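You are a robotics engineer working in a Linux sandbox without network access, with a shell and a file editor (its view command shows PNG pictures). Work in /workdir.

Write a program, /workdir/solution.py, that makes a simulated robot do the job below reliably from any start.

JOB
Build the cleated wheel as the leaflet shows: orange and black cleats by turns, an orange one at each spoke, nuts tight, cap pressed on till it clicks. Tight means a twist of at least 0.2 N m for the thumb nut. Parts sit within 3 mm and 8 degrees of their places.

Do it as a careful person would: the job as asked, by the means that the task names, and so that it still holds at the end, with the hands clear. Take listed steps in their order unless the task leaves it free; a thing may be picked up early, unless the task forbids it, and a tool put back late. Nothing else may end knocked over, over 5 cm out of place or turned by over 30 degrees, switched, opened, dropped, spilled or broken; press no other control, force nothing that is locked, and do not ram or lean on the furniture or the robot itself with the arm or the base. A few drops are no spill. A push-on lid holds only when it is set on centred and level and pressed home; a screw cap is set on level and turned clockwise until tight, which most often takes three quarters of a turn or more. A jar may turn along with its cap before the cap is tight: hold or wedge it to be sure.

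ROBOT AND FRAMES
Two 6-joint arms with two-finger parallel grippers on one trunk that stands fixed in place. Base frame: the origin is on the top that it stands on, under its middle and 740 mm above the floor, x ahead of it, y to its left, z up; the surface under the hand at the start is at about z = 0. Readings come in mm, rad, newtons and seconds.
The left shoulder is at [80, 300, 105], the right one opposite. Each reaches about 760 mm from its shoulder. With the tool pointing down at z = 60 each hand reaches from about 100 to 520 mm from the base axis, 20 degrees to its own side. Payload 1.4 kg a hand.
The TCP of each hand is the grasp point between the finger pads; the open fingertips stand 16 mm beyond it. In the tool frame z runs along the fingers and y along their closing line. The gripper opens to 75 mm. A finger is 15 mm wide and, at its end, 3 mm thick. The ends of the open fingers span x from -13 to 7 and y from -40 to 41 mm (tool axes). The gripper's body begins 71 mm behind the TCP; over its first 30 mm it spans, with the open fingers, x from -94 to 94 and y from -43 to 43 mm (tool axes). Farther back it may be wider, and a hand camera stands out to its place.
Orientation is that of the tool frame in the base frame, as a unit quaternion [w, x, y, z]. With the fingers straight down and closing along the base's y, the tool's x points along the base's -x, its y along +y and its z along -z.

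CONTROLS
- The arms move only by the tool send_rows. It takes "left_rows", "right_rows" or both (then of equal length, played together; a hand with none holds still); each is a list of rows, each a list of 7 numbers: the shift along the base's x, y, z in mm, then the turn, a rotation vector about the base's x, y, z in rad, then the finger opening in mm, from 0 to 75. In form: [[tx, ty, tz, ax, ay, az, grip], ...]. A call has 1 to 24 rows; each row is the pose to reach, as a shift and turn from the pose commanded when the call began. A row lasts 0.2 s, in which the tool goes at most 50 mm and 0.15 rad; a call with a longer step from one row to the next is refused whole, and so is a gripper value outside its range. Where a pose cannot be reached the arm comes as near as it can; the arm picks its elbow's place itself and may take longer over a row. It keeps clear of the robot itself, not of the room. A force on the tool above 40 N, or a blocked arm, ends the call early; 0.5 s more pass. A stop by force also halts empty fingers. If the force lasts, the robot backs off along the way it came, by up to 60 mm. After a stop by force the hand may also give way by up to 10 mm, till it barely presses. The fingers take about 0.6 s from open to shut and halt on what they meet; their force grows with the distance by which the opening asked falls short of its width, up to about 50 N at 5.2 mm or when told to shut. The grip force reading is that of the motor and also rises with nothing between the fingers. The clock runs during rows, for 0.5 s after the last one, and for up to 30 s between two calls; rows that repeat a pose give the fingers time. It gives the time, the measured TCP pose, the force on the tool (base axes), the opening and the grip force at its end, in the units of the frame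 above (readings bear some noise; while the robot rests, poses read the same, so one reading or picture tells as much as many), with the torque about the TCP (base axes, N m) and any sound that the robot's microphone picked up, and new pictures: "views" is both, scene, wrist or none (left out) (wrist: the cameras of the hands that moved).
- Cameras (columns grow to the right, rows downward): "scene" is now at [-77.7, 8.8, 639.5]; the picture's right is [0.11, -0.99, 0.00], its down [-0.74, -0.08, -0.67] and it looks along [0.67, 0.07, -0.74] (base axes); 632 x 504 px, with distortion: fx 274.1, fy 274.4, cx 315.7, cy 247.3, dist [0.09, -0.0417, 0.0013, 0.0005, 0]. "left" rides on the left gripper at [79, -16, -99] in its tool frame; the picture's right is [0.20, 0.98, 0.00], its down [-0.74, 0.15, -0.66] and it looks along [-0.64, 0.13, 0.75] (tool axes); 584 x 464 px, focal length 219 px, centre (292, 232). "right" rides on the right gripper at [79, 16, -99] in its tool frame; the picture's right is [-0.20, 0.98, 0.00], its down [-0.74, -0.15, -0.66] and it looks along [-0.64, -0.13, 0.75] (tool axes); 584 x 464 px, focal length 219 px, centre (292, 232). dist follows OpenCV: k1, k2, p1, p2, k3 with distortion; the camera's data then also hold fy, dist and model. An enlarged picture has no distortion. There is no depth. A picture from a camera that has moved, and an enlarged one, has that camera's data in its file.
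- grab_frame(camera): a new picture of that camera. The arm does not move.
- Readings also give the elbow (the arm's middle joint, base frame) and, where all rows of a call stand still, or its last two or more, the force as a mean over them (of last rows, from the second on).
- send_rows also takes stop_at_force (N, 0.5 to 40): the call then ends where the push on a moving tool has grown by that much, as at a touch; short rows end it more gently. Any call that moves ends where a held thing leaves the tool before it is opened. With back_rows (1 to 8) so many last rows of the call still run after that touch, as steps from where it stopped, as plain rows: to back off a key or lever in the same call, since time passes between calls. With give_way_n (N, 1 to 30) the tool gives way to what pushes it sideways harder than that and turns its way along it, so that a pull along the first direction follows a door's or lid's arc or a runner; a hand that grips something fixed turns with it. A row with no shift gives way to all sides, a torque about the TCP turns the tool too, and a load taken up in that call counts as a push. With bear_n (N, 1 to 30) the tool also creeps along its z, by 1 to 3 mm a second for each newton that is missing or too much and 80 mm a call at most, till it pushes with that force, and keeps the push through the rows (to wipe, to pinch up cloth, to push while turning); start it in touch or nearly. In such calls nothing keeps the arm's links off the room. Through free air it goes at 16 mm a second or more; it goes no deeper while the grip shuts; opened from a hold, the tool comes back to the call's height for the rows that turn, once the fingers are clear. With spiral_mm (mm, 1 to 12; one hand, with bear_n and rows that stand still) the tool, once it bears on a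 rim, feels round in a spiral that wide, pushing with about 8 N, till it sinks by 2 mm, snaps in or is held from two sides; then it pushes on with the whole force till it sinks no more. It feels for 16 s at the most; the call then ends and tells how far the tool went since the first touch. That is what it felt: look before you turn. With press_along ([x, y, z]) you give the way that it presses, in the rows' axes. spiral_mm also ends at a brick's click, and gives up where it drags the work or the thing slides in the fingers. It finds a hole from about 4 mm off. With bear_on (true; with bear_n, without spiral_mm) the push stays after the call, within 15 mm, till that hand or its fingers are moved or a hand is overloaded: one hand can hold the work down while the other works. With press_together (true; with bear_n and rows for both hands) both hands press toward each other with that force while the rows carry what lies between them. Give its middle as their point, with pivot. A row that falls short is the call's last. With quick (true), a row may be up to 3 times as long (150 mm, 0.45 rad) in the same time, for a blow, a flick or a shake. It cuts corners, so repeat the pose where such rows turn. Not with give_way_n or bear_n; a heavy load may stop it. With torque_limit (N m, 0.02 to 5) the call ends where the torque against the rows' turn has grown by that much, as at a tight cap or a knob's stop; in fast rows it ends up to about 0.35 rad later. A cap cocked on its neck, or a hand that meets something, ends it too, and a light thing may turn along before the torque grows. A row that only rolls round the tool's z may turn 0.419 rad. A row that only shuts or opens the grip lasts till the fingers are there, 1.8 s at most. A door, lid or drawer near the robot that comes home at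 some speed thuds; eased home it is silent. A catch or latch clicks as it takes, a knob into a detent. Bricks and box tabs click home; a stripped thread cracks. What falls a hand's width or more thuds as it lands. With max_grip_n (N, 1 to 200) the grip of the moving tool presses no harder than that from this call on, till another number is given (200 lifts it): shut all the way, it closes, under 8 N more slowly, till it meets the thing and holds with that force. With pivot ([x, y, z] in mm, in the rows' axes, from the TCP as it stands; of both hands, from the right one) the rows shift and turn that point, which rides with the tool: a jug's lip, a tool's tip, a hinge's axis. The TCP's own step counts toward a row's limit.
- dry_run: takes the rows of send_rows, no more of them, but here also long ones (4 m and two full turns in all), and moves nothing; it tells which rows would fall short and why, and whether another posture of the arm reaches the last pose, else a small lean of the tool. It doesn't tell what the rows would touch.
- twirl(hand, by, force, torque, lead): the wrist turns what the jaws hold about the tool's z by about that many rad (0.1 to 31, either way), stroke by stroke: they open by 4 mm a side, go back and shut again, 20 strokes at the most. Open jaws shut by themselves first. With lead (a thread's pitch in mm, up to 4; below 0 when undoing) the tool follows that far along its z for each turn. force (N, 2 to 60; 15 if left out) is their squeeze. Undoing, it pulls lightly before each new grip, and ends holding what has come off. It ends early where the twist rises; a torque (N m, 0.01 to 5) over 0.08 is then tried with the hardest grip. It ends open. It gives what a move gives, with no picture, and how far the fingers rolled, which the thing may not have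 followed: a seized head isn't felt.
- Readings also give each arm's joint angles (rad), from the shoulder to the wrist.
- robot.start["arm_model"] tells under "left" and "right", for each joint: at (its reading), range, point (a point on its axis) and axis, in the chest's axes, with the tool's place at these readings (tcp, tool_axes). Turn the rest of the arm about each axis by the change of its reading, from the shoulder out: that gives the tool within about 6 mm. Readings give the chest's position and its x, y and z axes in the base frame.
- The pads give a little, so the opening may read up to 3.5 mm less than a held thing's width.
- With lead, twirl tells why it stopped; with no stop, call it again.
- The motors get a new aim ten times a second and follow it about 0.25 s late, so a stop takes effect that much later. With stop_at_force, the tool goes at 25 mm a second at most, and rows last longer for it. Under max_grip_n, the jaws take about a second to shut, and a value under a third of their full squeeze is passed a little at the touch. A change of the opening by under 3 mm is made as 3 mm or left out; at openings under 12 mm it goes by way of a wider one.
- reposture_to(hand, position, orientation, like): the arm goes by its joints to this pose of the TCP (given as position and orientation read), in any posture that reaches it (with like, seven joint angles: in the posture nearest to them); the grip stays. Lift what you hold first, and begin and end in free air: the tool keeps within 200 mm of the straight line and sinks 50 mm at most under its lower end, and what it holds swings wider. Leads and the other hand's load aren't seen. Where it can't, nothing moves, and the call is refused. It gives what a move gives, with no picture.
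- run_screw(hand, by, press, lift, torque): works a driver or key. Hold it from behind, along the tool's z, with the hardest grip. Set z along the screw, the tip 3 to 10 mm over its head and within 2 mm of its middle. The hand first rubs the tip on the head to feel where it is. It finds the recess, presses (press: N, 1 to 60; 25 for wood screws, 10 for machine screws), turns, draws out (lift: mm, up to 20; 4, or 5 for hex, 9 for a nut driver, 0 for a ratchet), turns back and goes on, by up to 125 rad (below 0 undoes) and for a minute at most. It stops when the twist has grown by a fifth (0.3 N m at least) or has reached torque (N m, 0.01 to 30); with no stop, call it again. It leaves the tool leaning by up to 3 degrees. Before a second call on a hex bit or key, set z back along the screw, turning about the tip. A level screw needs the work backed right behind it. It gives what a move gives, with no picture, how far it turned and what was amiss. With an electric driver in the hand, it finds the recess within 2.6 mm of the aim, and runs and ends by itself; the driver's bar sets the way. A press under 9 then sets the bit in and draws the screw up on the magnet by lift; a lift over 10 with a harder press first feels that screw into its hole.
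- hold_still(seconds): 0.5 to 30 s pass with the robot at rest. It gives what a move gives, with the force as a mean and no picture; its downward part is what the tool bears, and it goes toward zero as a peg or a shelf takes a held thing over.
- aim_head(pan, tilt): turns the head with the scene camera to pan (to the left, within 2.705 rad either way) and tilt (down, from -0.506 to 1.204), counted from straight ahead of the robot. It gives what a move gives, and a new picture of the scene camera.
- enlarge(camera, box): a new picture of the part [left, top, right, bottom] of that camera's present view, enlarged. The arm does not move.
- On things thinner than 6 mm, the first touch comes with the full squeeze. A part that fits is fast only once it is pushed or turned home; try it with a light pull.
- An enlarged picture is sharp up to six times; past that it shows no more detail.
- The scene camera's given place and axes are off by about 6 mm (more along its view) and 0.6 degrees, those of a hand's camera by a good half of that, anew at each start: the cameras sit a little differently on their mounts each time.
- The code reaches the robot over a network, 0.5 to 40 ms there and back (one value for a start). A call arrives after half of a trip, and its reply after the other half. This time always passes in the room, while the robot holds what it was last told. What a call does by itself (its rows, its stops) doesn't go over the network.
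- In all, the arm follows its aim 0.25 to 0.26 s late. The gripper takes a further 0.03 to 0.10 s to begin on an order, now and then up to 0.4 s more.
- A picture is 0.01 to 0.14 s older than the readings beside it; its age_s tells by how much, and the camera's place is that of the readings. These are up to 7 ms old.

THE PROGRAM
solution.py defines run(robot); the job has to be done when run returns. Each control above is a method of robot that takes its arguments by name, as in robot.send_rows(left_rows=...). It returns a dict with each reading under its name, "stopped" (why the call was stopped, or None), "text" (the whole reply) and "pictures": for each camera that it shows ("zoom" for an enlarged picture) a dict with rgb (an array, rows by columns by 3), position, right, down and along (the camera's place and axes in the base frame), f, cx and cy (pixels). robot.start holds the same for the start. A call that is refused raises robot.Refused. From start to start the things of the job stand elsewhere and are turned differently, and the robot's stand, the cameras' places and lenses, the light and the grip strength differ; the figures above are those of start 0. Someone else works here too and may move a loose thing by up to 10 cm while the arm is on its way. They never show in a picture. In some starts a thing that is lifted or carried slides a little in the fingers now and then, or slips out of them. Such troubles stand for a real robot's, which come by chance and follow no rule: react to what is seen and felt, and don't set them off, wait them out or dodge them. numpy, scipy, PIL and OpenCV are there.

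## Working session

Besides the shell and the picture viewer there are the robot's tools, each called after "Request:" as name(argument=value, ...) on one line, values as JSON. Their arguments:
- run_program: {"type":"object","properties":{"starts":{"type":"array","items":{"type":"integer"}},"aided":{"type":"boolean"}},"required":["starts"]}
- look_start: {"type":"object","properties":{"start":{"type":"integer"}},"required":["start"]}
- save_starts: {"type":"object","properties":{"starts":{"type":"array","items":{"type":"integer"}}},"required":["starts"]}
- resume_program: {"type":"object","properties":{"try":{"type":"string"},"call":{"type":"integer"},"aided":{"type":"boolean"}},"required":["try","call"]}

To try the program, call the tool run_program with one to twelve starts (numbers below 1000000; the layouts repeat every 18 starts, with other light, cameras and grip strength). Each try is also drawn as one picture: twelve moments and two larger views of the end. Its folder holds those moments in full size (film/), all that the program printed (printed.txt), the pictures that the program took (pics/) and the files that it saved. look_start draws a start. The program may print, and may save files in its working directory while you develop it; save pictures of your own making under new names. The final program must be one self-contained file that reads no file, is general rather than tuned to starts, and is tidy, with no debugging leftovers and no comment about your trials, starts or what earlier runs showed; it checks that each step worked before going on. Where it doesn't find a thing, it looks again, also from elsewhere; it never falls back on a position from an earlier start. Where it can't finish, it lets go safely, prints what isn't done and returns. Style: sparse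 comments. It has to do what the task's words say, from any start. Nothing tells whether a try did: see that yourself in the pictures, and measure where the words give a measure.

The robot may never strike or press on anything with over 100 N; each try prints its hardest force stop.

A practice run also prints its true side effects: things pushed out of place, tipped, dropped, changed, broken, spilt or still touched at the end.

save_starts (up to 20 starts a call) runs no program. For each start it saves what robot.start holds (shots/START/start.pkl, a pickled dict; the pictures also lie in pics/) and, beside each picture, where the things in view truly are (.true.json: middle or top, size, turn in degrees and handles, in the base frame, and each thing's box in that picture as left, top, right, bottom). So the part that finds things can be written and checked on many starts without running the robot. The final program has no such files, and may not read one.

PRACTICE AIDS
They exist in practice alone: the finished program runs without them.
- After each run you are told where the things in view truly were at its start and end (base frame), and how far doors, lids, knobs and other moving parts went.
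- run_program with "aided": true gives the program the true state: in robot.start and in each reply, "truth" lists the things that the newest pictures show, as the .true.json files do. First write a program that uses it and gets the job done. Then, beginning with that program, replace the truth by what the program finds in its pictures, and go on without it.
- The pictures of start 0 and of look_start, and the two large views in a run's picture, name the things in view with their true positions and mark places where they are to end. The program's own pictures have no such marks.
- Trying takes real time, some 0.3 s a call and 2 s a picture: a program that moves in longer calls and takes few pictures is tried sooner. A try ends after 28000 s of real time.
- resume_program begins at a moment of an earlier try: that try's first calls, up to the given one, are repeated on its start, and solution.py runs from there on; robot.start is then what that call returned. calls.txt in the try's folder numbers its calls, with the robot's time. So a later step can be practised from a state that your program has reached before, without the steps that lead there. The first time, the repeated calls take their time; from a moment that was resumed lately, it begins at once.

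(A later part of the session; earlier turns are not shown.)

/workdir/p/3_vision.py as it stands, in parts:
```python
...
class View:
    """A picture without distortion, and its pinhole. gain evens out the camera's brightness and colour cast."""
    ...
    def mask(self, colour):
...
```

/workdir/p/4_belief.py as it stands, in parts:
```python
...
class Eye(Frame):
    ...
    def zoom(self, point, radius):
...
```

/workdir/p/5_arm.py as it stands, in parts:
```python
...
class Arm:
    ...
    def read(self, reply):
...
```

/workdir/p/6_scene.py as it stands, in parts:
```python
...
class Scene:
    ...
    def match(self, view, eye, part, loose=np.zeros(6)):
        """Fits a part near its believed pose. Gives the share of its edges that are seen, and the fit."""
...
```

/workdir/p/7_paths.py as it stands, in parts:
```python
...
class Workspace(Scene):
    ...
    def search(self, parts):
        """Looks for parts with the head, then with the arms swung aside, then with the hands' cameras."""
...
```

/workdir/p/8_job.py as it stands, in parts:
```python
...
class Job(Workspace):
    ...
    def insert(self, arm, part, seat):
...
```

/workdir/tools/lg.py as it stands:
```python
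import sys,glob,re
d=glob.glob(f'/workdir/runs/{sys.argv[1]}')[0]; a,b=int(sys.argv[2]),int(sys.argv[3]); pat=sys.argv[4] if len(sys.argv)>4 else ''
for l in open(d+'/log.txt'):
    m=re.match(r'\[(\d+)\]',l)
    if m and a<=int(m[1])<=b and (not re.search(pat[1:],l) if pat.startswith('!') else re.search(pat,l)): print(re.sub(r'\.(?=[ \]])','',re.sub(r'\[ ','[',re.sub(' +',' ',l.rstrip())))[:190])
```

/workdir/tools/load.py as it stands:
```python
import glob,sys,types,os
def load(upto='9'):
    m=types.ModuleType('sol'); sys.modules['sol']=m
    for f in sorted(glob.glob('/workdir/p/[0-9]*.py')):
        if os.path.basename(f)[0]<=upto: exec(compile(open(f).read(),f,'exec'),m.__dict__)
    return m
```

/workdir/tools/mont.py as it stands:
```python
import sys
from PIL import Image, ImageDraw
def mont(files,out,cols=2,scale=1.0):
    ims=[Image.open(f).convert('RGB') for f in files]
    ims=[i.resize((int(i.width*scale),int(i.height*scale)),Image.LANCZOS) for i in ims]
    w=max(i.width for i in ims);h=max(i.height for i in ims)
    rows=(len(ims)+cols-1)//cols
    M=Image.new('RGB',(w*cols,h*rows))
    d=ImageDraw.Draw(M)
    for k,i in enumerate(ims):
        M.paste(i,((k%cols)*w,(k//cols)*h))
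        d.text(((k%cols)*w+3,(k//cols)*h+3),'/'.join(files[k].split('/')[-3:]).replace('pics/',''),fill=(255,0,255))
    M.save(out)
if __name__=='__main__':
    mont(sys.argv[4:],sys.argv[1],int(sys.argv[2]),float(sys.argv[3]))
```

```bash
cd /workdir && python3 tools/lg.py 034_start2 495 526; python3 tools/lg.py 034_start3 60 780 'PLAN|PECK|DOWN|SEATED|TROUBLE|TWI'
```

```text
[495] move left 2 [276 -74 103] err [0.1 -0.4 4.4] [1 0 -18 15 1 -1] F [0.4 -1.1 0.5]
[495] DOWN [0.44 -0.01 0.4 1.62 -1.4 -1.78]
[496] grip left (np.float64(47.0),) 47.2 0.1
[497] move left 6 [277 -74 157] err [0 1 0.9] [-1 -12 16 -11 0 -0] F [-1.2 0.9 -0.9]
[498] match#468 left stand sup 0.59 n 148 chi 2.4 [-0.2 -1.3 -0.4 0.8 -0.4 -0.1]
[498] match left drum hidden
[498] match#469 left clamp plate sup 0.60 n 402 chi 0.9 [0.3 0.2 -0.4 -3.2 -4.7 -2 ]
[499] match#470 left clamp plate sup 0.60 n 380 chi 0.3 [0 0 -0.1 -1.1 -2.8 0.3]
[499] match#471 left clamp plate loose sup 0.60 n 380 chi 0.3 [0 0 -0.1 -1.1 -2.8 0.3]
[500] match#472 scene clamp plate sup 0.72 n 422 chi 1.0 [0 0.3 0.3 1.4 -0.3 1.3]
[500] match#473 scene clamp plate loose sup 0.72 n 422 chi 0.2 [-0 0.1 0.5 1.1 -0.3 1.5]
[500] SEATED [0.1 0.26 0.08 -1.15 -2.65 -0.22]
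[500] CHECKPOINT 500 cpu 66
[500] PLAN thumb nut 0.6320224890856938 right 80 8.537736462515939e-07
[501] move left 1 [268 364 294] err [-2.1 1.3 0.3] [-4 -8 5 -1 9 10] F [-0.3 0 -0.5]
[502] move right 1 [297 -465 80] err [-2.3 -1 -1 ] [-6 0 3 1 3 -0] F [0.5 -0.3 1.3]
[503] match#474 right thumb nut sup 0.44 n 109 chi 9.6 [2.8 -3.2 1.2 -2.4 -2.1 -0.2]
[503] match#475 right thumb nut loose sup 0.44 n 109 chi 1.6 [2.8 -3.1 1.5 -1.1 0.5 15.1]
[504] move right 3 [299 -469 52] err [-0 0.1 -0.3] [-1 6 -5 5 -3 -5] F [0 0.4 0.1]
[505] match#476 right thumb nut sup 0.52 n 111 chi 2.7 [1 0.6 0.4 -1.7 -0.2 -0.3]
[505] match#477 right thumb nut loose sup 0.53 n 111 chi 0.4 [1.1 0.7 0.6 -1.2 -1.4 1 ]
[506] move right 3 [299 -468 29] err [-0.2 -0.5 -0.5] [-0 6 -6 4 2 -3] F [0.8 -0.3 0.2]
[507] match#478 right thumb nut sup 0.53 n 114 chi 0.9 [0.4 -0.2 0.6 -1.2 1.4 -0.1]
[508] grip right (0,) 24.8 60.0
[509] move right 7 [299 -469 88] err [-0.2 0.2 -1 ] [-0 3 1 0 -0 3] F [0.5 -0.6 -1.3]
[510] match#479 right thumb nut sup 0.55 n 108 chi 0.5 [-0.2 0.3 0.7 -5.1 5.1 0.3]
[510] match#480 right thumb nut loose sup 0.57 n 108 chi 1.7 [0 0.6 2.2 -46.8 41.8 -4 ]
[511] send_rows ['stopped in row 9 (right hand): the held thing left the tool; the commanded pose is now the measured one'] stopped in row 9 (right hand): the held thing left the tool; the c
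[511] TROUBLE the right arm stopped: stopped in row 9 (right hand): the held thing left the tool; the commanded pose is now the measured one
[512] grip left (np.float64(57.2),) 57.1 0.0
[513] grip right (0,) 0.0 41.2
[514] grip right (np.float64(10.0),) 9.9 0.0
[515] move right 6 [349 -216 209] err [9.1 0.1 1.5] [-2 2 -2 -36 2 1] F [0.7 0.7 -0.3]
[516] move left 1 [278 300 294] err [1.5 -1.4 0.7] [0 10 -10 4 -12 -13] F [-1.3 -0.4 -0.6]
[517] move right 1 [278 -300 294] err [5.5 -1.2 2.4] [-27 22 -23 0 -35 -23] F [0.5 0.5 0.4]
[519] match#481 scene thumb nut sup 0.44 n 124 chi 0.1 [3.8 -0.6 0.1 0.4 0.8 0 ]
[519] match#482 scene thumb nut sup 0.44 n 124 chi 0.1 [3.8 -0.6 0.1 0.4 0.8 0 ]
[519] find thumb nut scene True [415.8 -268.6 0 0 0 ]
[519] PLAN thumb nut 0.6671653636955793 right 90 0.0
[520] move left 1 [268 364 294] err [1.6 1.9 0.8] [1 -3 3 -12 13 13] F [0.9 -0.3 -1.2]
[521] move right 1 [416 -269 80] err [5.7 -2.2 0.1] [-5 -2 2 -25 2 2] F [-0.2 -0.1 0 ]
[522] match#483 right thumb nut sup 0.01 n 108 chi 0.7 [-1.1 -0 0.3 -0.2 0.4 0.2]
[522] match#484 right thumb nut loose sup 0.36 n 108 chi 3.0 [13.8 1.4 -0.1 -0.5 -0.5 -17.9]
[523] move right 3 [430 -267 52] err [5.7 2.5 1.7] [6 -5 1 -23 -3 8] F [-0.1 0.1 -0.1]
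[524] match#485 right thumb nut sup 0.23 n 112 chi 0.9 [0.1 0.1 -0.8 -1.4 1.1 -1 ]
[524] match#486 right thumb nut loose sup 0.29 n 112 chi 0.1 [1.6 0.7 0.4 -0.2 -0.2 4.7]
[524] TROUBLE the thumb nut is not where it was
[525] grip left (np.float64(67.1),) 67.0 0.0
[526] grip right (np.float64(49.9),) 50.2 0.1
[86] PECK [0.09 0.48 55.12 1.13 -3.28 0.78]
[87] DOWN [-0.9 0.29 -0.15 -0.18 2.62 -0.32]
[92] SEATED [-0.33 -0.05 0.02 0.88 -1.59 -1.15]
[92] PLAN orange cleat 0.5394619203586617 right 9 0.0
[125] PECK [0.06 -0.02 35.91 -0.48 -1.96 3.31]
[126] DOWN [-0.68 -0.08 20.2 3.62 -1.4 0.47]
[131] SEATED [-0.32 0.26 0.1 0.34 -0.84 6.12]
[131] PLAN orange cleat 0.5449996299236777 right 23 0.0
[158] PECK [-0.15 0.42 36.25 1.71 0 -0.13]
[159] DOWN [-0.39 -0.66 18.06 -5.16 -3.36 -1.58]
[164] SEATED [-0.24 0.06 0.03 -2.93 3.41 2.01]
[164] PLAN orange cleat 0.5094737859563014 right 2 0.0
[184] PECK [0.13 0.42 35.93 0.15 1.82 2.02]
[185] DOWN [-0.15 -0.44 18.92 -1.94 0.86 -0.12]
[190] SEATED [0.26 0.05 0.21 0.42 1.24 -1.9 ]
[190] PLAN orange cleat 0.7484585445954504 right 23 0.0
[242] PECK [0.08 0.57 35.87 1.25 -1.32 5.27]
[243] DOWN [-0.1 0.99 22.73 6.96 -5.67 -1.79]
[248] SEATED [-0.35 -0.51 0.15 0.95 0.78 -2.72]
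[248] PLAN orange cleat 0.8556209927492688 right 23 0.0
[269] PECK [0.22 0.33 35.76 1.6 2.01 3.18]
[270] DOWN [0.27 -0.12 20.22 -0.45 -0.02 -2.51]
[275] SEATED [-0.36 -0.21 0.19 0.82 0.3 3.71]
[275] PLAN orange cleat 0.7012077332657631 right 2 0.0
[336] PECK [1 -0.39 36.27 0.93 1.14 4.37]
[337] DOWN [0.68 0.34 20.01 0.85 -0.44 -1.5 ]
[342] SEATED [0.26 0.04 0.35 -0.16 2.16 -12.68]
[342] PLAN black cleat 0.509650717487325 right 2 0.0
[371] PECK [0.21 0.49 35.01 0.9 -4.29 0.76]
[372] DOWN [0.8 0.44 19.68 -3.69 -0.35 -1.86]
[377] SEATED [-0.25 0.02 -0.07 0.1 -0.63 -4.68]
[377] PLAN black cleat 0.5385939372101726 right 23 0.0
[405] PECK [-0.11 -0.35 44.25 -5.55 13.57 -0.59]
[415] PECK [0.04 0.35 37.52 -0.35 -0.39 -2.32]
[416] DOWN [0.44 0.66 23.97 7.6 -6.76 2.73]
[421] SEATED [-0.87 -0.3 0.09 0.13 -0.49 -8.98]
[421] PLAN black cleat 0.5190842239952241 right 9 0.0
[442] PECK [-0.85 -0.55 35.34 2 2.74 -0.24]
[443] DOWN [-0.23 0.01 19.86 3.34 1.13 3.88]
[448] SEATED [-0.31 -0.33 -0.11 -0.14 -0.79 -7.48]
[448] PLAN black cleat 0.5571229978523504 right 2 0.0
[472] PECK [0.17 -0.18 37.47 -1.92 0.81 7.51]
[473] DOWN [-0.18 0.38 21.54 -0.03 1.87 -2.45]
[478] SEATED [-0.42 -0.31 -0.08 0.76 -0.89 -5.32]
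[478] PLAN black cleat 0.7212675831413393 right 23 0.0
[502] PECK [0.53 0.51 41.29 5.69 -10.54 7.12]
[510] PECK [0.16 0.41 40.36 4.97 -12.43 0.96]
[511] DOWN [0.61 -1.01 39.54 2.81 -29.89 -2.87]
[516] SEATED [-0.82 0.05 -0.02 -0.05 -0.65 0.04]
[516] PLAN black cleat 0.7691102965587531 right 3 9.999999999999902
[538] PECK [0.37 -0.51 35.63 0.71 3.38 -1.88]
[539] DOWN [1.02 0.84 20.02 -0.89 -4.27 4.09]
[544] SEATED [-0.72 0.21 0.23 -0.32 0.6 4.02]
[544] PLAN clamp plate 1.5216635130717864 left 20 20.000000000000046
[577] PECK [0.14 -0.38 9.56 -5.03 -1.87 3.8 ]
[578] DOWN [-0.12 0.26 -0.6 1.64 -3.89 0.31]
[583] SEATED [-0.43 -0.06 -0.08 -0.35 -1.25 -0.52]
[583] PLAN thumb nut 0.5181071840222485 right 90 0.0
[609] PECK [0.7 -0.78 6.02 -5.9 -0.24 -2.67]
[610] DOWN [0.22 0.23 6.36 4.85 -5.69 -0.91]
[615] SEATED [0.29 0.04 6.01 0.46 0.07 0.01]
[620] TWISTS [0, 0, 0] 25.2
[624] TWISTS [0, 0, 0] 25.2
[628] TWISTS [0, 0, 0] 24.9
[632] TWISTS [0, 0, 0] 24.9
[636] TWISTS [0, 0, 0] 24.9
[640] TWISTS [0, 0, 0] 24.9
[644] TWISTS [0, 0, 0] 25.2
[648] TWISTS [0, 0, 0] 25.2
[652] TWISTS [0, 0, 0] 25.2
[664] TWISTS [0, 0, 0, np.float64(0.32), np.float64(0.41), np.float64(0.31), np.float64(0.19), np.float64(0.25), np.float64(0.31), np.float64(0.26), np.float64(0.34)] 24.9
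[669] SEATED [0.19 0.02 0.08 -0.18 0.09 0.04]
[669] PLAN thumb nut 0.6910802910029249 right 0 0.0
[714] PECK [0.03 0.24 6.36 -1.45 -3.2 -3.58]
[715] DOWN [-0.42 0.2 6.16 2.58 6.71 1.33]
[720] SEATED [-0.05 0.1 6.07 0.14 0.47 -0 ]
[725] TWISTS [0, 0, 0] 25.2
[729] TWISTS [0, 0, 0] 25.2
[733] TWISTS [0, 0, 0] 25.2
[737] TWISTS [0, 0, 0] 24.9
[741] TWISTS [0, 0, 0] 24.9
[745] TWISTS [0, 0, 0] 24.9
[749] TWISTS [0, 0, 0] 24.9
[753] TWISTS [0, 0, 0] 25.2
[757] TWISTS [0, 0, 0] 25.2
[769] TWISTS [0, 0, 0, np.float64(0.26), np.float64(0.26), np.float64(0.28), np.float64(0.27), np.float64(0.26), np.float64(0.26), np.float64(0.34), np.float64(0.31)] 24.9
[774] SEATED [-0.02 0.04 0.09 0.03 0.07 -0 ]
[774] PLAN thumb nut 0.5086499171800924 right 80 8.537736462515939e-07
[778] TROUBLE the thumb nut is not where it was
```

```bash
cd /workdir && python3 tools/lg.py 034_start3 511 516; python3 tools/lg.py 034_start3 0 790 'find thumb|^.77[5-8]'; python3 tools/lg.py 034_start1 256 259;  python3 tools/lg.py 034_start1 323 326
```

```text
[511] move right 3 [339 -49 107] err [-0.1 -1.6 19.7] [1 -30 -35 36 7 3] F [-1.9 0.9 11.8]
[511] DOWN [0.61 -1.01 39.54 2.81 -29.89 -2.87]
[512] grip right (np.float64(27.4),) 27.4 0.0
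[513] move right 6 [340 -50 159] err [1.1 0.7 0.2] [0 4 -7 0 2 0] F [-0.7 0 0.1]
[514] match#431 right stand sup 0.66 n 392 chi 1.6 [0.8 0.8 0.2 0.5 0 -1 ]
[514] match#432 right drum sup 0.72 n 523 chi 0.3 [0.1 -0 0.1 0.3 -0.9 -1.8]
[515] match#433 right black cleat sup 0.37 n 91 chi 2.3 [-1.1 0.1 -0.5 0.5 1.9 -1.6]
[515] match#434 right black cleat loose sup 0.37 n 91 chi 2.4 [-1.1 0.6 -1.6 -0.8 1.8 0.2]
[516] match#435 scene black cleat sup 0.06 n 35 chi 0.0 [-0 -0.1 0 -0.4 -0.1 0.1]
[516] match#436 scene black cleat loose sup 0.06 n 35 chi 0.1 [-0.1 -0.1 0 -0.3 -0.1 -0.1]
[516] SEATED [-0.82 0.05 -0.02 -0.05 -0.65 0.04]
[516] CHECKPOINT 516 cpu 63
[516] PLAN black cleat 0.7691102965587531 right 3 9.999999999999902
[36] find thumb nut scene True [232.2 -377.7 0 -0 0 ]
[37] find thumb nut scene True [386.1 -460.6 0 0 0 ]
[37] find thumb nut scene False [0 0 0 0 0]
[40] find thumb nut scene False [0 0 0 0 0]
[43] find thumb nut scene False [0 0 0 0 0]
[46] find thumb nut left False [0 0 0 0 0]
[48] find thumb nut right True [388.2 -465.8 0 0 0 ]
[777] move right 1 [384 -463 80] err [-0.7 -0.5 0 ] [3 -6 6 -5 10 -0] F [-0.2 -0.5 -0.3]
[778] match#592 right thumb nut sup 0.00 n 109 chi 0.1 [-0.5 -0.3 0.1 -0.1 0.1 0 ]
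[778] match#593 right thumb nut loose sup 0.00 n 109 chi 0.0 [-0.7 -0.5 -0 -0 0 -0 ]
[778] TROUBLE the thumb nut is not where it was
[785] find thumb nut scene False [384.3 -462.6 -0 0 0 ]
[788] find thumb nut scene False [384.3 -462.6 -0 0 0 ]
[256] move right 1 [316 -22 138] err [0.3 -0.2 1.4] [-0 -3 -1 -1 2 4] F [-0.3 -1 -1.1]
[257] match#196 right stand sup 0.71 n 443 chi 0.3 [0.3 0.1 0.3 0.2 -0.2 0.6]
[257] match#197 right drum sup 0.73 n 539 chi 0.7 [0.3 -0.1 0 -0.3 0 -0.7]
[258] match#198 right orange cleat sup 0.67 n 136 chi 0.2 [-0.1 0.2 -0.3 0.4 2 1.1]
[258] match#199 right orange cleat loose sup 0.66 n 136 chi 0.0 [-0.1 0.3 -0.5 -0.4 1.4 0.4]
[258] miss [0.51 -0.21 51.72 -1.77 -3.35 -4.14]
[259] move right 2 [316 -23 123] err [-0.7 -0 6.5] [1 -16 -4 4 -2 -1] F [0.3 0.8 3.7]
[259] PECK [0.39 0.6 42.45 0.35 -15.61 1.24]
[323] move right 5 [316 -24 159] err [-0.7 -0.3 -0.3] [-0 2 -2 5 -2 -3] F [-1.8 -0.3 -0.6]
[324] match#252 right stand sup 0.70 n 446 chi 0.6 [0.3 0.2 0.6 -0.8 -1.9 -0.8]
[324] match#253 right drum sup 0.73 n 559 chi 0.8 [0.1 -0 0.4 -1.5 -0.6 -2.3]
[325] match#254 right orange cleat sup 0.65 n 105 chi 4.0 [-0.7 0.1 -0.5 2.3 8.9 -20.7]
[325] match#255 right orange cleat loose sup 0.63 n 105 chi 1.9 [-0.4 0.3 -1.3 0.2 6.2 -13.6]
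[326] match#256 scene orange cleat sup 0.55 n 70 chi 3.3 [-0.5 -0.6 -0.2 -1.2 -0.6 -0.7]
[326] match#257 scene orange cleat loose sup 0.55 n 70 chi 3.2 [-0.5 -0.6 -0.4 -0.9 -0.7 -0.9]
[326] SEATED [-0.61 -0.34 0.15 1.29 2.54 -15 ]
[326] CHECKPOINT 326 cpu 48
[326] PLAN orange cleat 0.601677921005773 right 2 0.0
```

```bash
cd /workdir && python3 tools/mont.py tmp/a.png 3 1 runs/034_start3/ov/433.jpg runs/034_start2/ov/486.jpg runs/034_start1/ov/197.jpg runs/034_start1/ov/198.jpg runs/034_start1/ov/254.jpg runs/034_start3/ov/435.jpg
```

```text
(no output)
```

View /workdir/tmp/a.png

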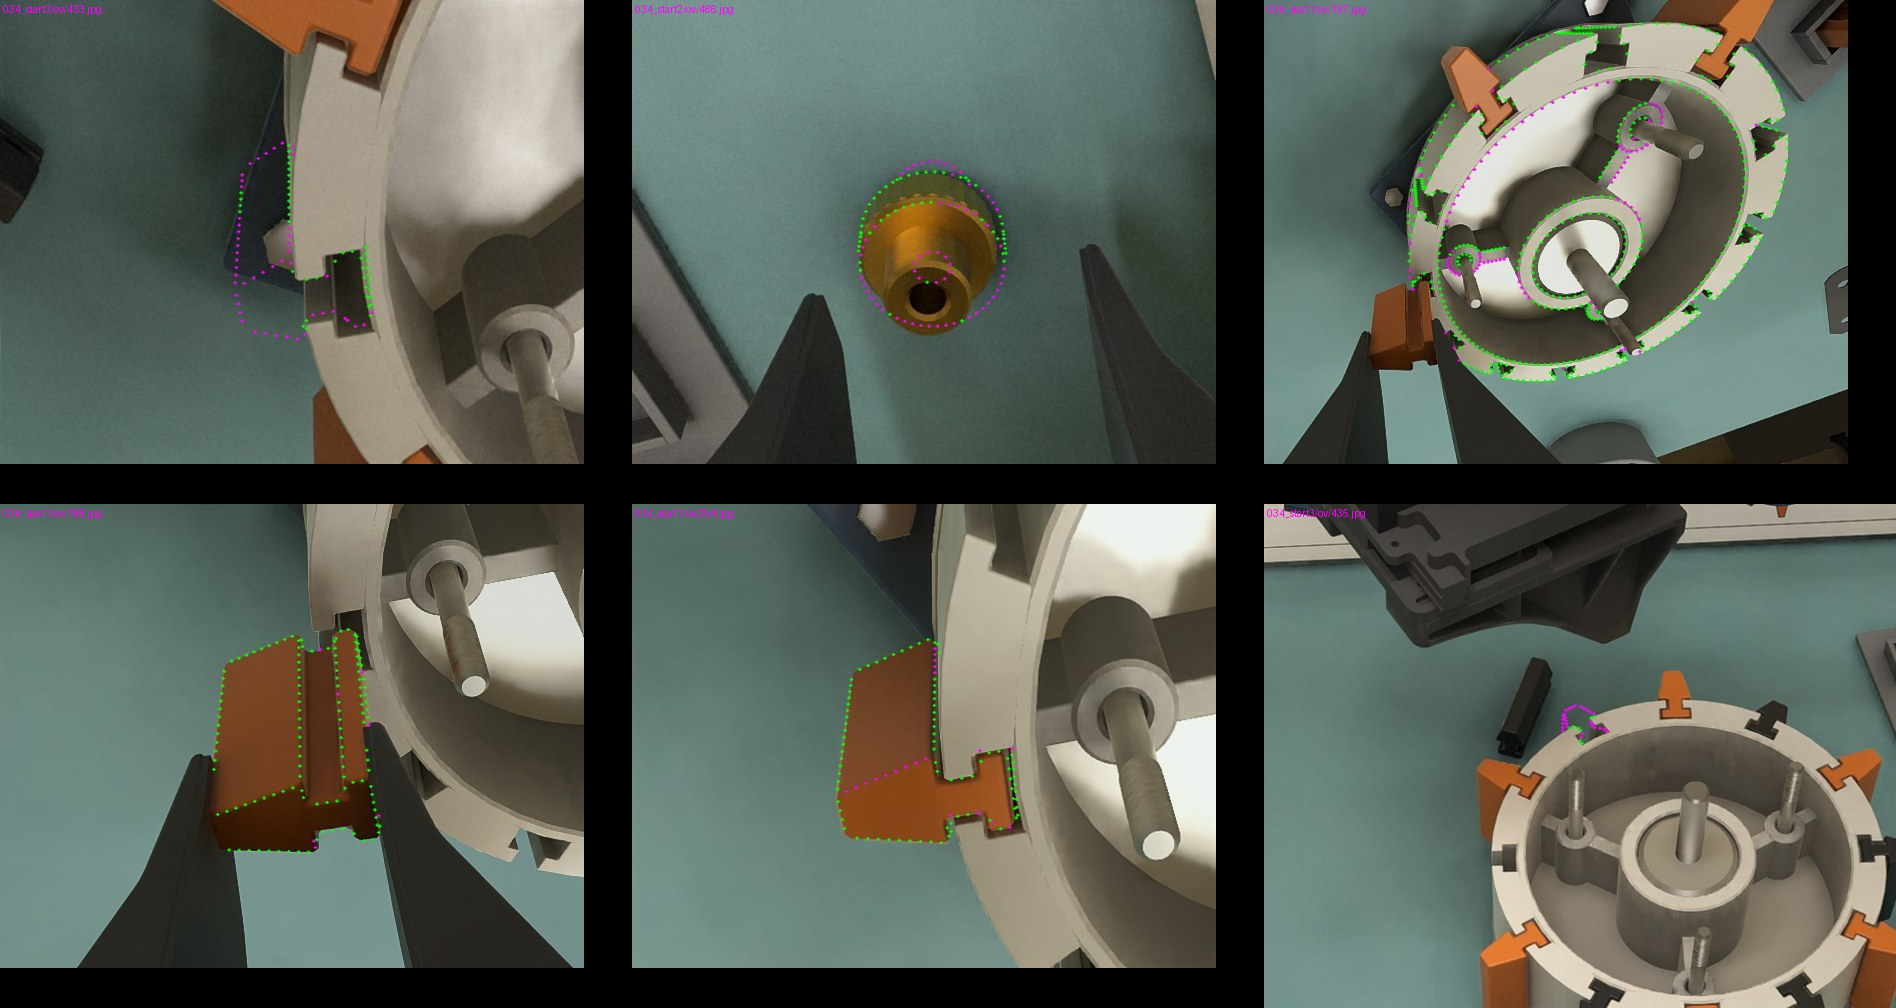

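```bash
cd /workdir && python3 tools/lg.py 034_start3 783 803 | cut -c1-110; ls runs/034_start3/pics | sed -n '1,6p'; grep grab runs/034_start3/calls.txt | head -30 | tr '\n' ';'; ls runs/034_start3/pics | grep -v zoom | grep png | tr '\n' ' '
```

```text
[784] move right 1 [278 -300 294] err [-2.2 1.8 -0.3] [5 -8 6 2 -4 -1] F [0.4 -0.7 0.1]
[785] find thumb nut scene False [384.3 -462.6 -0 0 0 ]
[786] move left 1 [178 484 294] err [-2.4 -2.8 0.1] [5 -12 6 5 12 10] F [1.2 0 1.3]
[787] move right 1 [178 -484 294] err [1.4 -3.1 2.9] [5 6 -12 -7 11 5] F [-0.2 0.7 0.7]
[788] find thumb nut scene False [384.3 -462.6 -0 0 0 ]
[789] move left 1 [240 177 294] err [-0 -2 0.7] [3 3 -4 -1 -9 -12] F [-0.1 1.3 -1.6]
[790] move right 1 [240 -177 294] err [-3.8 -0.4 -1.1] [3 -4 3 11 -8 -3] F [0 0.4 -0.8]
[791] find thumb nut scene False [384.3 -462.6 -0 0 0 ]
[792] move left 1 [278 300 294] err [-2.8 2.2 0.3] [-5 -6 1 7 7 4] F [0.1 -1.6 -0.4]
[793] move right 1 [278 -300 294] err [-0 -0.9 1 ] [7 1 -5 2 17 7] F [-0.3 0.3 -0.6]
[794] find thumb nut left False [384.3 -462.6 -0 0 0 ]
[795] find thumb nut right False [384.3 -462.6 -0 0 0 ]
[796] move left 1 [178 484 294] err [1.8 1.8 1.3] [-3 12 -14 2 -10 -8] F [-0.1 0.3 -0.4]
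[797] move right 1 [178 -484 294] err [0.6 1.5 0.7] [6 -13 10 -9 -2 -8] F [0.4 -0.1 0.4]
[798] find thumb nut left False [384.3 -462.6 -0 0 0 ]
[799] find thumb nut right False [384.3 -462.6 -0 0 0 ]
[800] move left 1 [240 177 294] err [-1.5 -0.1 0.9] [8 -6 1 -0 5 1] F [0.3 0.3 0.3]
[801] move right 1 [240 -177 294] err [1.1 1.8 -0 ] [7 12 -10 4 9 16] F [0.3 -0.5 -1.2]
[802] find thumb nut left False [384.3 -462.6 -0 0 0 ]
[803] find thumb nut right False [384.3 -462.6 -0 0 0 ]
[803] TROUBLE cannot find the thumb nut
000_left.json
000_left.png
000_right.json
000_right.png
000_scene.json
000_scene.png
3 8.8 s grab_frame;4 12.8 s grab_frame;31 60.0 s grab_frame;40 71.4 s grab_frame;43 79.4 s grab_frame;46 83.8 s grab_frame;47 84.0 s grab_frame;785 880.1 s grab_frame;788 886.0 s grab_frame;791 893.9 s grab_frame;794 898.2 s grab_frame;795 898.3 s grab_frame;798 904.0 s grab_frame;799 904.0 s grab_frame;802 912.0 s grab_frame;803 912.0 s grab_frame;808 918.8 s grab_frame;811 924.7 s grab_frame;814 932.6 s grab_frame;817 936.9 s grab_frame;818 937.0 s grab_frame;821 942.7 s grab_frame;822 942.7 s grab_frame;825 950.6 s grab_frame;826 950.7 s grab_frame;831 957.7 s grab_frame;834 963.4 s grab_frame;837 971.3 s grab_frame;840 975.8 s grab_frame;841 975.8 s grab_frame;000_left.png 000_right.png 000_scene.png 004_scene.png 005_scene.png 038_scene.png 049_scene.png 053_scene.png 056_left.png 057_right.png 838_scene.png 841_scene.png 844_scene.png 847_left.png 848_right.png 851_left.png 852_right.png 855_left.png 856_right.png 861_scene.png 864_scene.png 867_scene.png 870_left.png 871_right.png 874_left.png 875_right.png 878_left.png 879_right.png 884_scene.png 887_scene.png 890_scene.png 893_left.png 894_right.png 897_left.png 898_right.png 901_left.png 902_right.png 907_scene.png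 910_scene.png 913_scene.png 916_left.png 917_right.png 920_left.png 921_right.png 924_left.png 925_right.png 
```

```bash
cd /workdir && P=runs/034_start3/pics; python3 tools/mont.py tmp/a.png 3 1 $P/000_scene.png $P/838_scene.png $P/841_scene.png $P/844_scene.png $P/848_right.png $P/852_right.png
```

```text
(no output)
```

View /workdir/tmp/a.png

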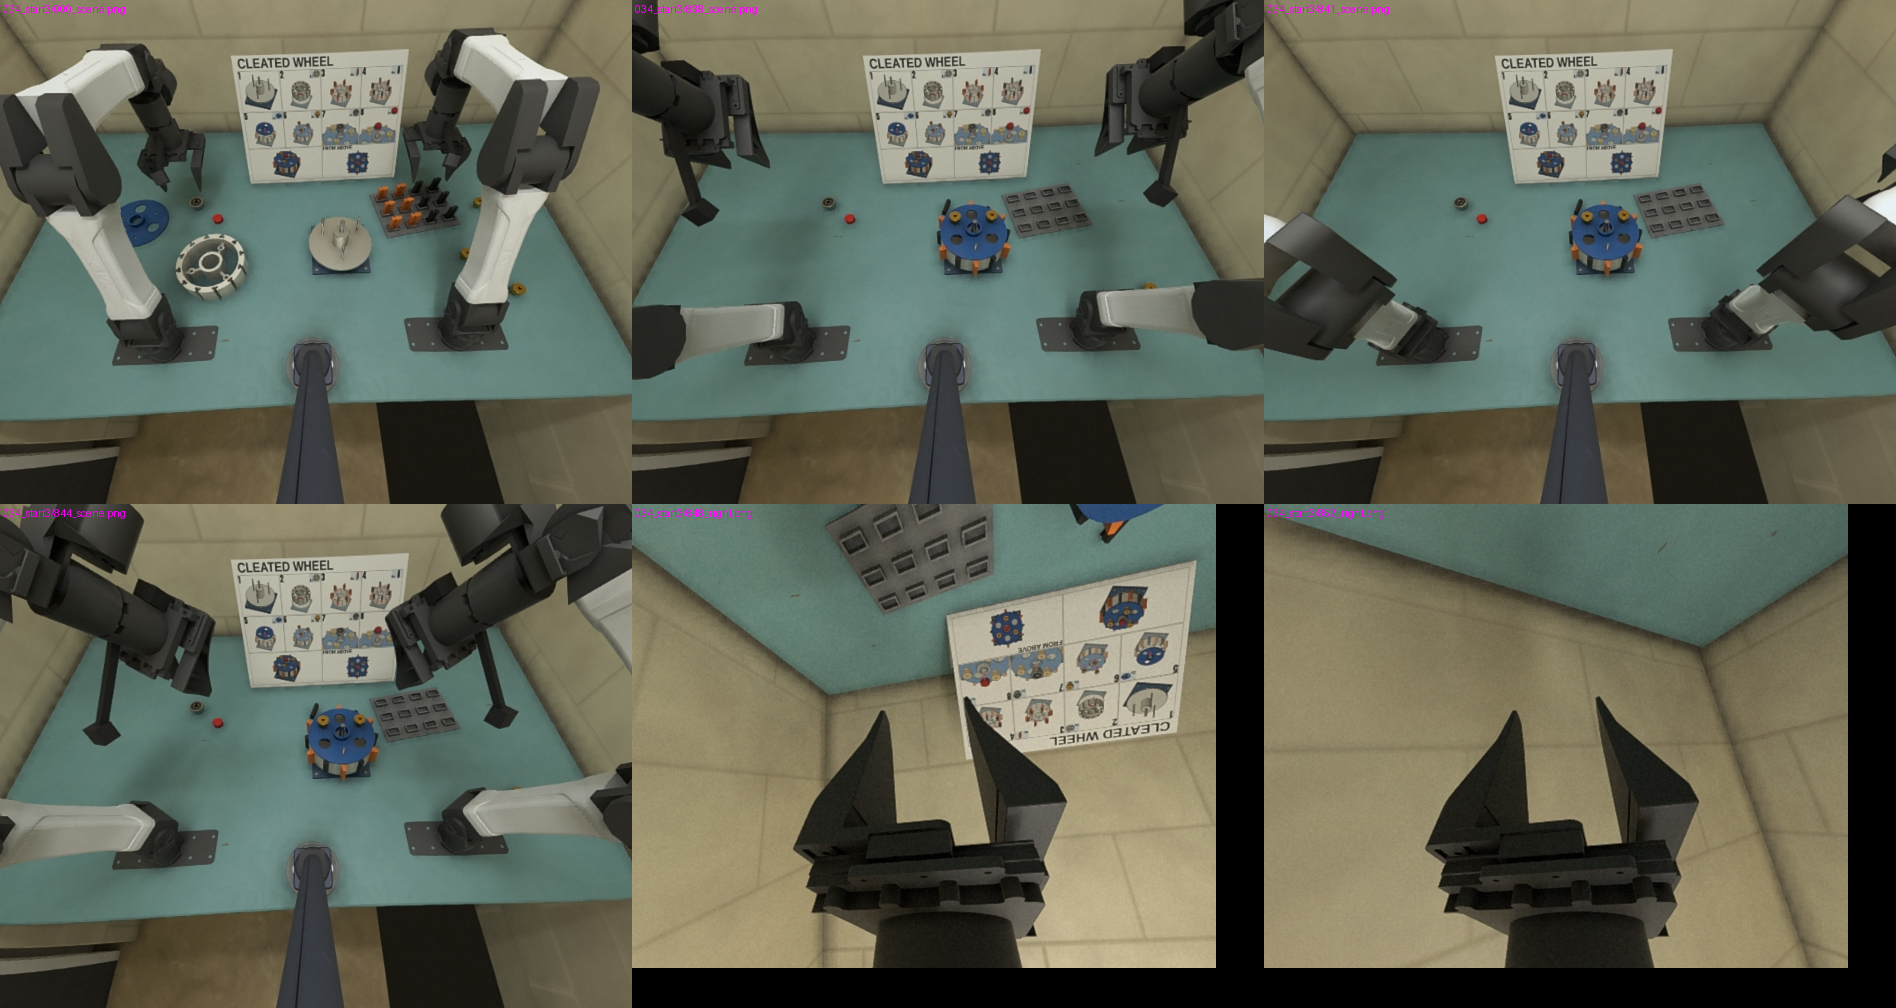

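```bash
cd /workdir && python3 tools/lg.py 034_start1 354 370; for s in 1 2 3 4; do echo == $s; python3 - <<EOF
import re
L=open('/workdir/runs/034_start$s/log.txt').read().split('\n')
for a,b in zip(L,L[1:]):
    if 'loose sup' in b and 'sup' in a:
        sa,sb=[float(re.search(r'sup (\S+)',l)[1]) for l in (a,b)]
        if sb>sa+.06 and sb>.36: print(sa,re.sub(' +',' ',b))
EOF
done
```

```text
[354] match#283 scene orange cleat sup 0.54 n 108 chi 1.5 [-0.6 -0.2 0.1 -0.1 3.9 2.7]
[354] match#284 scene orange cleat loose sup 0.54 n 108 chi 1.1 [-0.5 -0.1 0.6 -0.5 4.4 4.1]
[354] SEATED [-0.57 0.23 0.19 -0.43 0.16 17.45]
[354] CHECKPOINT 354 cpu 50
[354] PLAN orange cleat 0.6902446608258763 right 2 0.0
[356] move right 2 [342 -196 101] err [0.2 1.1 -0.5] [3 2 -0 -2 -0 -1] F [-0.3 -0.6 0.6]
[357] match#285 right cleat holder sup 0.70 n 457 chi 2.1 [-1.3 -0.3 -0.2 -2 1 4.2]
[357] match#286 right cleat holder loose sup 0.70 n 457 chi 0.1 [-1.3 -0.3 -0.1 -1 -0.6 5.9]
[358] match#287 right orange cleat sup 0.68 n 122 chi 1.2 [0.4 -0 -1 -1.4 1.5 -3.8]
[358] match#288 right orange cleat loose sup 0.69 n 122 chi 1.2 [0.4 -0 -1 -1.3 1.4 -2.7]
[359] move right 3 [341 -196 73] err [0.3 -0 -0.4] [-3 7 -5 5 -5 1] F [-0.6 0.4 -1.3]
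[360] match#289 right orange cleat sup 0.74 n 120 chi 2.1 [0.8 -0.4 -0.8 -0.5 2.5 1.5]
[360] match#290 right orange cleat loose sup 0.75 n 120 chi 1.5 [1.2 -0.5 -1.2 -0.6 1.6 3.2]
[361] move right 3 [341 -196 51] err [-0.2 -0.6 -0.7] [1 0 2 -1 5 2] F [0.3 0.1 0.3]
[362] match#291 right orange cleat sup 0.73 n 119 chi 1.3 [0.5 -0.3 -0.9 -0.8 1.3 -2.4]
[363] grip right (0,) 12.5 52.9
[364] move right 7 [340 -197 109] err [-0.4 -0.1 -0.5] [-0 5 -3 5 0 1] F [0.6 0.6 -0.5]
[365] match#292 right orange cleat sup 0.69 n 118 chi 16.4 [-1.1 1.7 -1.8 -0.7 15.4 -169.8]
[365] match#293 right orange cleat loose sup 0.67 n 118 chi 6.6 [-0.8 1.8 -2.5 -0.6 20.6 -181.4]
[368] move right 3 [194 -82 146] err [0.8 -2.2 2.5] [-2 -6 -7 6 1 41] F [-0.6 0.3 0.8]
[369] match#294 right stand sup 0.64 n 321 chi 6.5 [-0.2 2.6 2.1 3.3 -0.8 -3.3]
[369] match#295 right drum sup 0.66 n 439 chi 1.4 [0 0 0.5 0.7 1.7 -4.9]
[370] match#296 right orange cleat sup 0.70 n 114 chi 3.1 [0.7 -0 -1.7 0.6 1.9 -15.9]
[370] match#297 right orange cleat loose sup 0.71 n 114 chi 0.9 [1 0 -2.2 -0.1 4.8 -23.5]
[370] miss [-9.71 -17.27 73.98 -486.06 244.71 -46.1 ]
[370] TROUBLE the right arm cannot reach
== 1
0.02 [51] match#44 left drum loose sup 0.77 n 603 chi 8.7 [ 14.1 12.7 -0.5 6. 10.8 -11.9]
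== 2
0.18 [236] match#230 right orange cleat loose sup 0.62 n 139 chi 1.3 [ 0.3 1.7 -2.6 -11. -3.1 5. ]
0.19 [480] match#452 left clamp plate loose sup 0.59 n 361 chi 2.7 [ 0.1 -0. -4.1 -1.8 -1.1 11.8]
== 3
0.59 [492] match#410 right black cleat loose sup 0.65 n 118 chi 3.6 [ 0.2 2.3 -4.6 -24.2 3.9 -7.5]
== 4
```

```bash
cd /workdir && cat > tmp/m.py <<'EOF'
import sys,pickle,glob; sys.path.insert(0,'tools')
from load import load
S=load('3'); import numpy as np,cv2
tiles=[]
def tile(run,name,eye,idx,col):
    M=[m for m in pickle.load(open(f'runs/{run}/m.pkl','rb')) if m['name']==name and m['eye']==eye]
    m=M[idx]; im=cv2.imread(f"runs/{run}/ov/{m['k']:03d}.jpg")[...,::-1]
    calls=[int(l.split()[0]) for l in open(f'runs/{run}/calls.txt') if 'enlarge' in l]; Z=sorted(glob.glob(f'runs/{run}/pics/*zoom.png'),key=lambda f:int(f.split('/')[-1].split('_')[0]))
    im=cv2.imread(Z[calls.index(m['n'])-len(calls)])[...,::-1]
    v=S.View(dict(rgb=im,f=1,cx=1,cy=1,right=S.X,down=S.Y,along=S.Z,position=S.X),m['gain'])
    a=v.rgb.clip(0,255).astype('u1'); b=a.copy(); b[v.mask(col)]=(255,0,255)
    if col=='dark':
        b[v.rgb.max(2)<50]=(255,255,0)
    tiles.append(cv2.resize(np.vstack([a,b]),(320,508)))
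tile('034_start3','cleat holder','right',8,'dark');tile('034_start2','cleat holder','right',16,'dark');tile('034_start4','cleat holder','scene',0,'dark')
tile('034_start3','black cleat','right',-3,'dark');tile('034_start2','drum','right',-8,'dark');tile('034_start1','cleat holder','right',2,'orange')
tile('034_start1','orange cleat','right',8,'orange');tile('034_start2','thumb nut','right',-1,'brass');tile('034_start3','thumb nut','right',0,'brass')
tile('026_start0','bearing','left',0,'drab');tile('026_start0','cap','left',0,'red');tile('034_start3','bearing','scene',0,'drab')
cv2.imwrite('tmp/a.png',np.vstack([np.hstack(tiles[:6]),np.hstack(tiles[6:])])[...,::-1])
EOF
ls runs/034_start3/pics | sed -n '9,14p'; python3 tmp/m.py
```

```text
005_scene.json
005_scene.png
006_zoom.json
006_zoom.png
007_zoom.json
007_zoom.png
```

View /workdir/tmp/a.png

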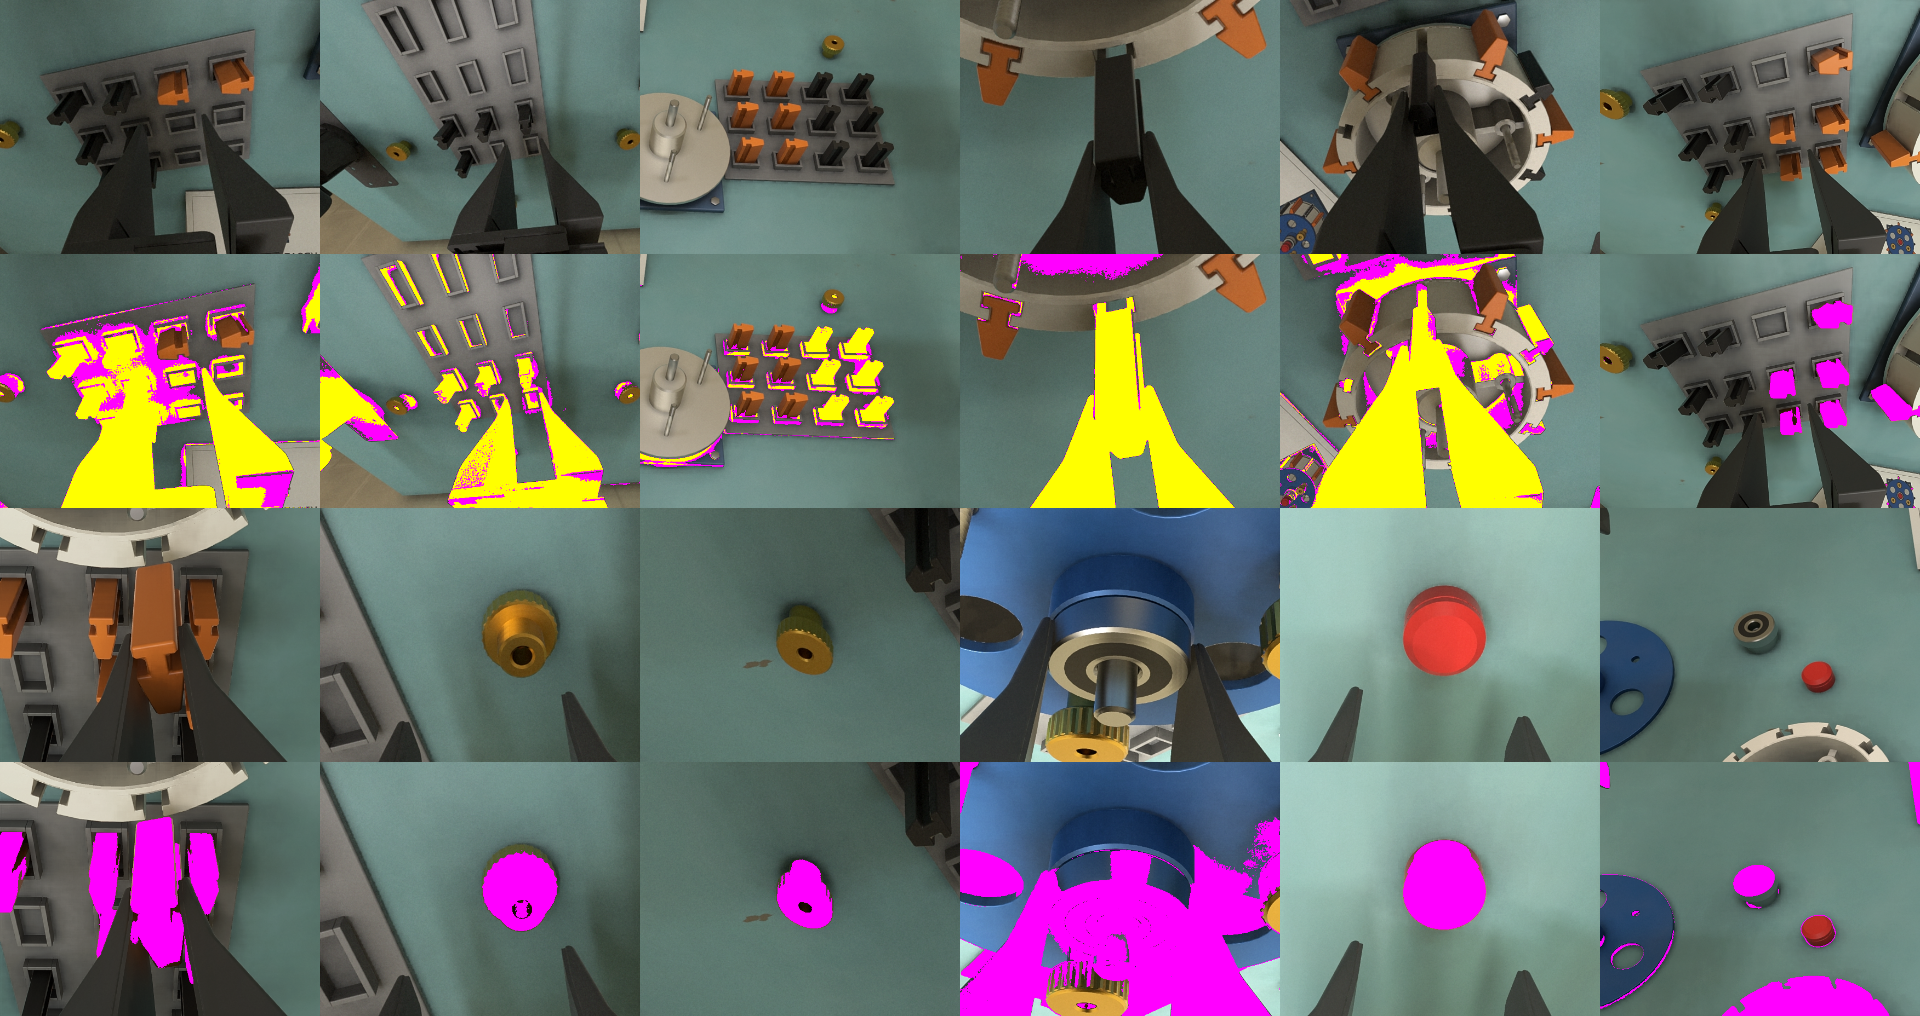

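```bash
cd /workdir && cat > tools/seated.py <<'EOF'
import re,glob,sys,collections
D=collections.defaultdict(list)
for f in sorted(glob.glob(f'/workdir/runs/{sys.argv[1]}*/log.txt')):
    L=open(f).read().split('\n')
    for i,l in enumerate(L):
        if 'SEATED' in l:
            n=int(re.match(r'\[(\d+)',l)[1]); s={}
            for m in L[i-4:i]:
                g=re.match(r'\[(\d+)\] +match\S* (\w+) (.*?) +(loose )?(sup (\S+)|hidden)',m)
                if g and int(g[1])>=n-1: s['h' if g[2]=='scene' else 'a']=g[6] or '--'; name=g[3]
            D[name].append(s.get('a','').replace('0.','')+'/'+s.get('h','').replace('0.',''))
for k,v in D.items(): print(k,' '.join(sorted(v)))
EOF
python3 tools/seated.py 034; python3 tools/seated.py 026; python3 tools/lg.py 034_start1 49 56; python3 tools/lg.py 034_start3 276 337 'miss|move|grip'; sed -n 290,312p runs/034_start3/calls.txt | tr '\n' ';'
```

```text
drum 67/71 69/65 73/68 74/68
orange cleat 57/55 59/69 59/73 60/55 61/56 63/38 63/55 65/56 65/72 66/54 67/54 69/65 69/67 71/62 71/68 71/70 71/75 72/69 73/67 73/71 74/66
black cleat 37/06 53/49 54/51 55/70 57/65 66/73 69/60 71/21 74/65 75/14 78/76 81/75
clamp plate 60/72 67/68
thumb nut 42/42 42/45 47/46 48/46
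bearing 87/76
cap 57/57 59/58 60/56
[49] move right 1 [268 -364 294] err [-1.8 1.2 1.9] [-7 -9 -1 3 -13 -2] F [0.8 1.4 0.3]
[50] move left 1 [277 202 97] err [0 -0.4 -1.9] [2 8 1 -2 0 -1] F [-0.1 -0.1 0 ]
[51] match#43 left drum sup 0.02 n 603 chi 0.1 [0.2 -0.2 0.4 -0.1 -0.2 -0.1]
[51] match#44 left drum loose sup 0.77 n 603 chi 8.7 [14.1 12.7 -0.5 6 10.8 -11.9]
[52] move left 4 [290 216 69] err [-0.5 0.5 -0.3] [-1 -2 3 -1 1 4] F [0.3 -0.9 0.2]
[53] match#45 left drum sup 0.04 n 568 chi 0.5 [-0.3 0.1 0.5 -0.3 -0.4 -0.9]
[53] match#46 left drum loose sup 0.05 n 568 chi 0.4 [-0.9 -4 0.2 0.1 -0 -28.2]
[53] TROUBLE the drum is not where it was
[54] grip left (np.float64(76.0),) 75.0 0.1
[55] move left 5 [290 217 117] err [0.4 0.1 1.1] [-1 -0 -4 3 -1 -1] F [0 0 -0.3]
[56] grip right (np.float64(85.0),) 75.0 0.0
[277] move right 2 [323 -225 101] err [-0.6 1.4 -1 ] [7 6 -2 3 3 3] F [0 0.2 -0.5]
[280] move right 3 [322 -225 73] err [-0.6 0.9 -0.3] [2 4 -2 4 -3 -0] F [-0.7 0.6 0 ]
[282] move right 3 [322 -226 51] err [-0.3 0.2 0 ] [2 6 -7 9 2 5] F [0.4 0.3 0.5]
[284] grip right (0,) 12.6 50.1
[285] move right 6 [321 -226 109] err [-0.1 0.2 0.6] [0 0 -3 3 -1 1] F [-0.3 0.5 -1.1]
[288] move right 3 [236 -14 145] err [1.1 -0.6 0.7] [-6 -2 -1 -0 -5 -2] F [-0.3 0.7 0.2]
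[290] miss [0 -0.31 64.12 -3.38 0.81 0.33]
[291] move right 2 [237 -15 136] err [0.5 -0.6 -0.1] [-2 -4 6 -4 -0 -6] F [0 -0.2 -0.2]
[293] miss [-1.63 -0.57 53.33 -3.03 3.5 4.4 ]
[294] move right 1 [237 -14 133] err [0.2 0.3 -1.2] [0 -1 6 -7 1 1] F [0.3 0.4 -0.2]
[296] miss [-0.49 -0.74 49.22 -2.85 1.93 -0.47]
[306] miss [1.31 -1.82 51.66 -9.06 0.16 -14.01]
[316] miss [0.57 -0.91 48.85 -11.46 2.28 -14.96]
[326] miss [0.79 -1.12 49.64 -25.46 -7.05 -15.8 ]
[327] move right 1 [236 -14 134] err [0.4 0.4 0.2] [-2 -2 1 -3 -2 -1] F [-0.5 -0.5 -0.7]
[336] move right 2 [236 -15 119] err [-0.1 1.1 0.2] [2 5 -7 4 0 -2] F [-0.2 -0.4 0.3]
[337] move right 2 [236 -15 103] err [-0.5 0.4 -0.1] [1 1 -1 1 -1 3] F [0.7 1.5 -0.1]
290 305.3 s enlarge;291 306.9 s send_rows;292 306.9 s enlarge;293 307.0 s enlarge;294 308.3 s send_rows;295 308.3 s enlarge;296 308.5 s enlarge;297 309.4 s send_rows;298 310.1 s send_rows;299 310.8 s send_rows;300 311.6 s send_rows;301 312.3 s send_rows;302 313.0 s send_rows;303 313.8 s send_rows;304 314.5 s send_rows;305 314.5 s enlarge;306 314.7 s enlarge;307 315.6 s send_rows;308 316.3 s send_rows;309 317.1 s send_rows;310 317.8 s send_rows;311 318.5 s send_rows;312 319.2 s send_rows;
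```

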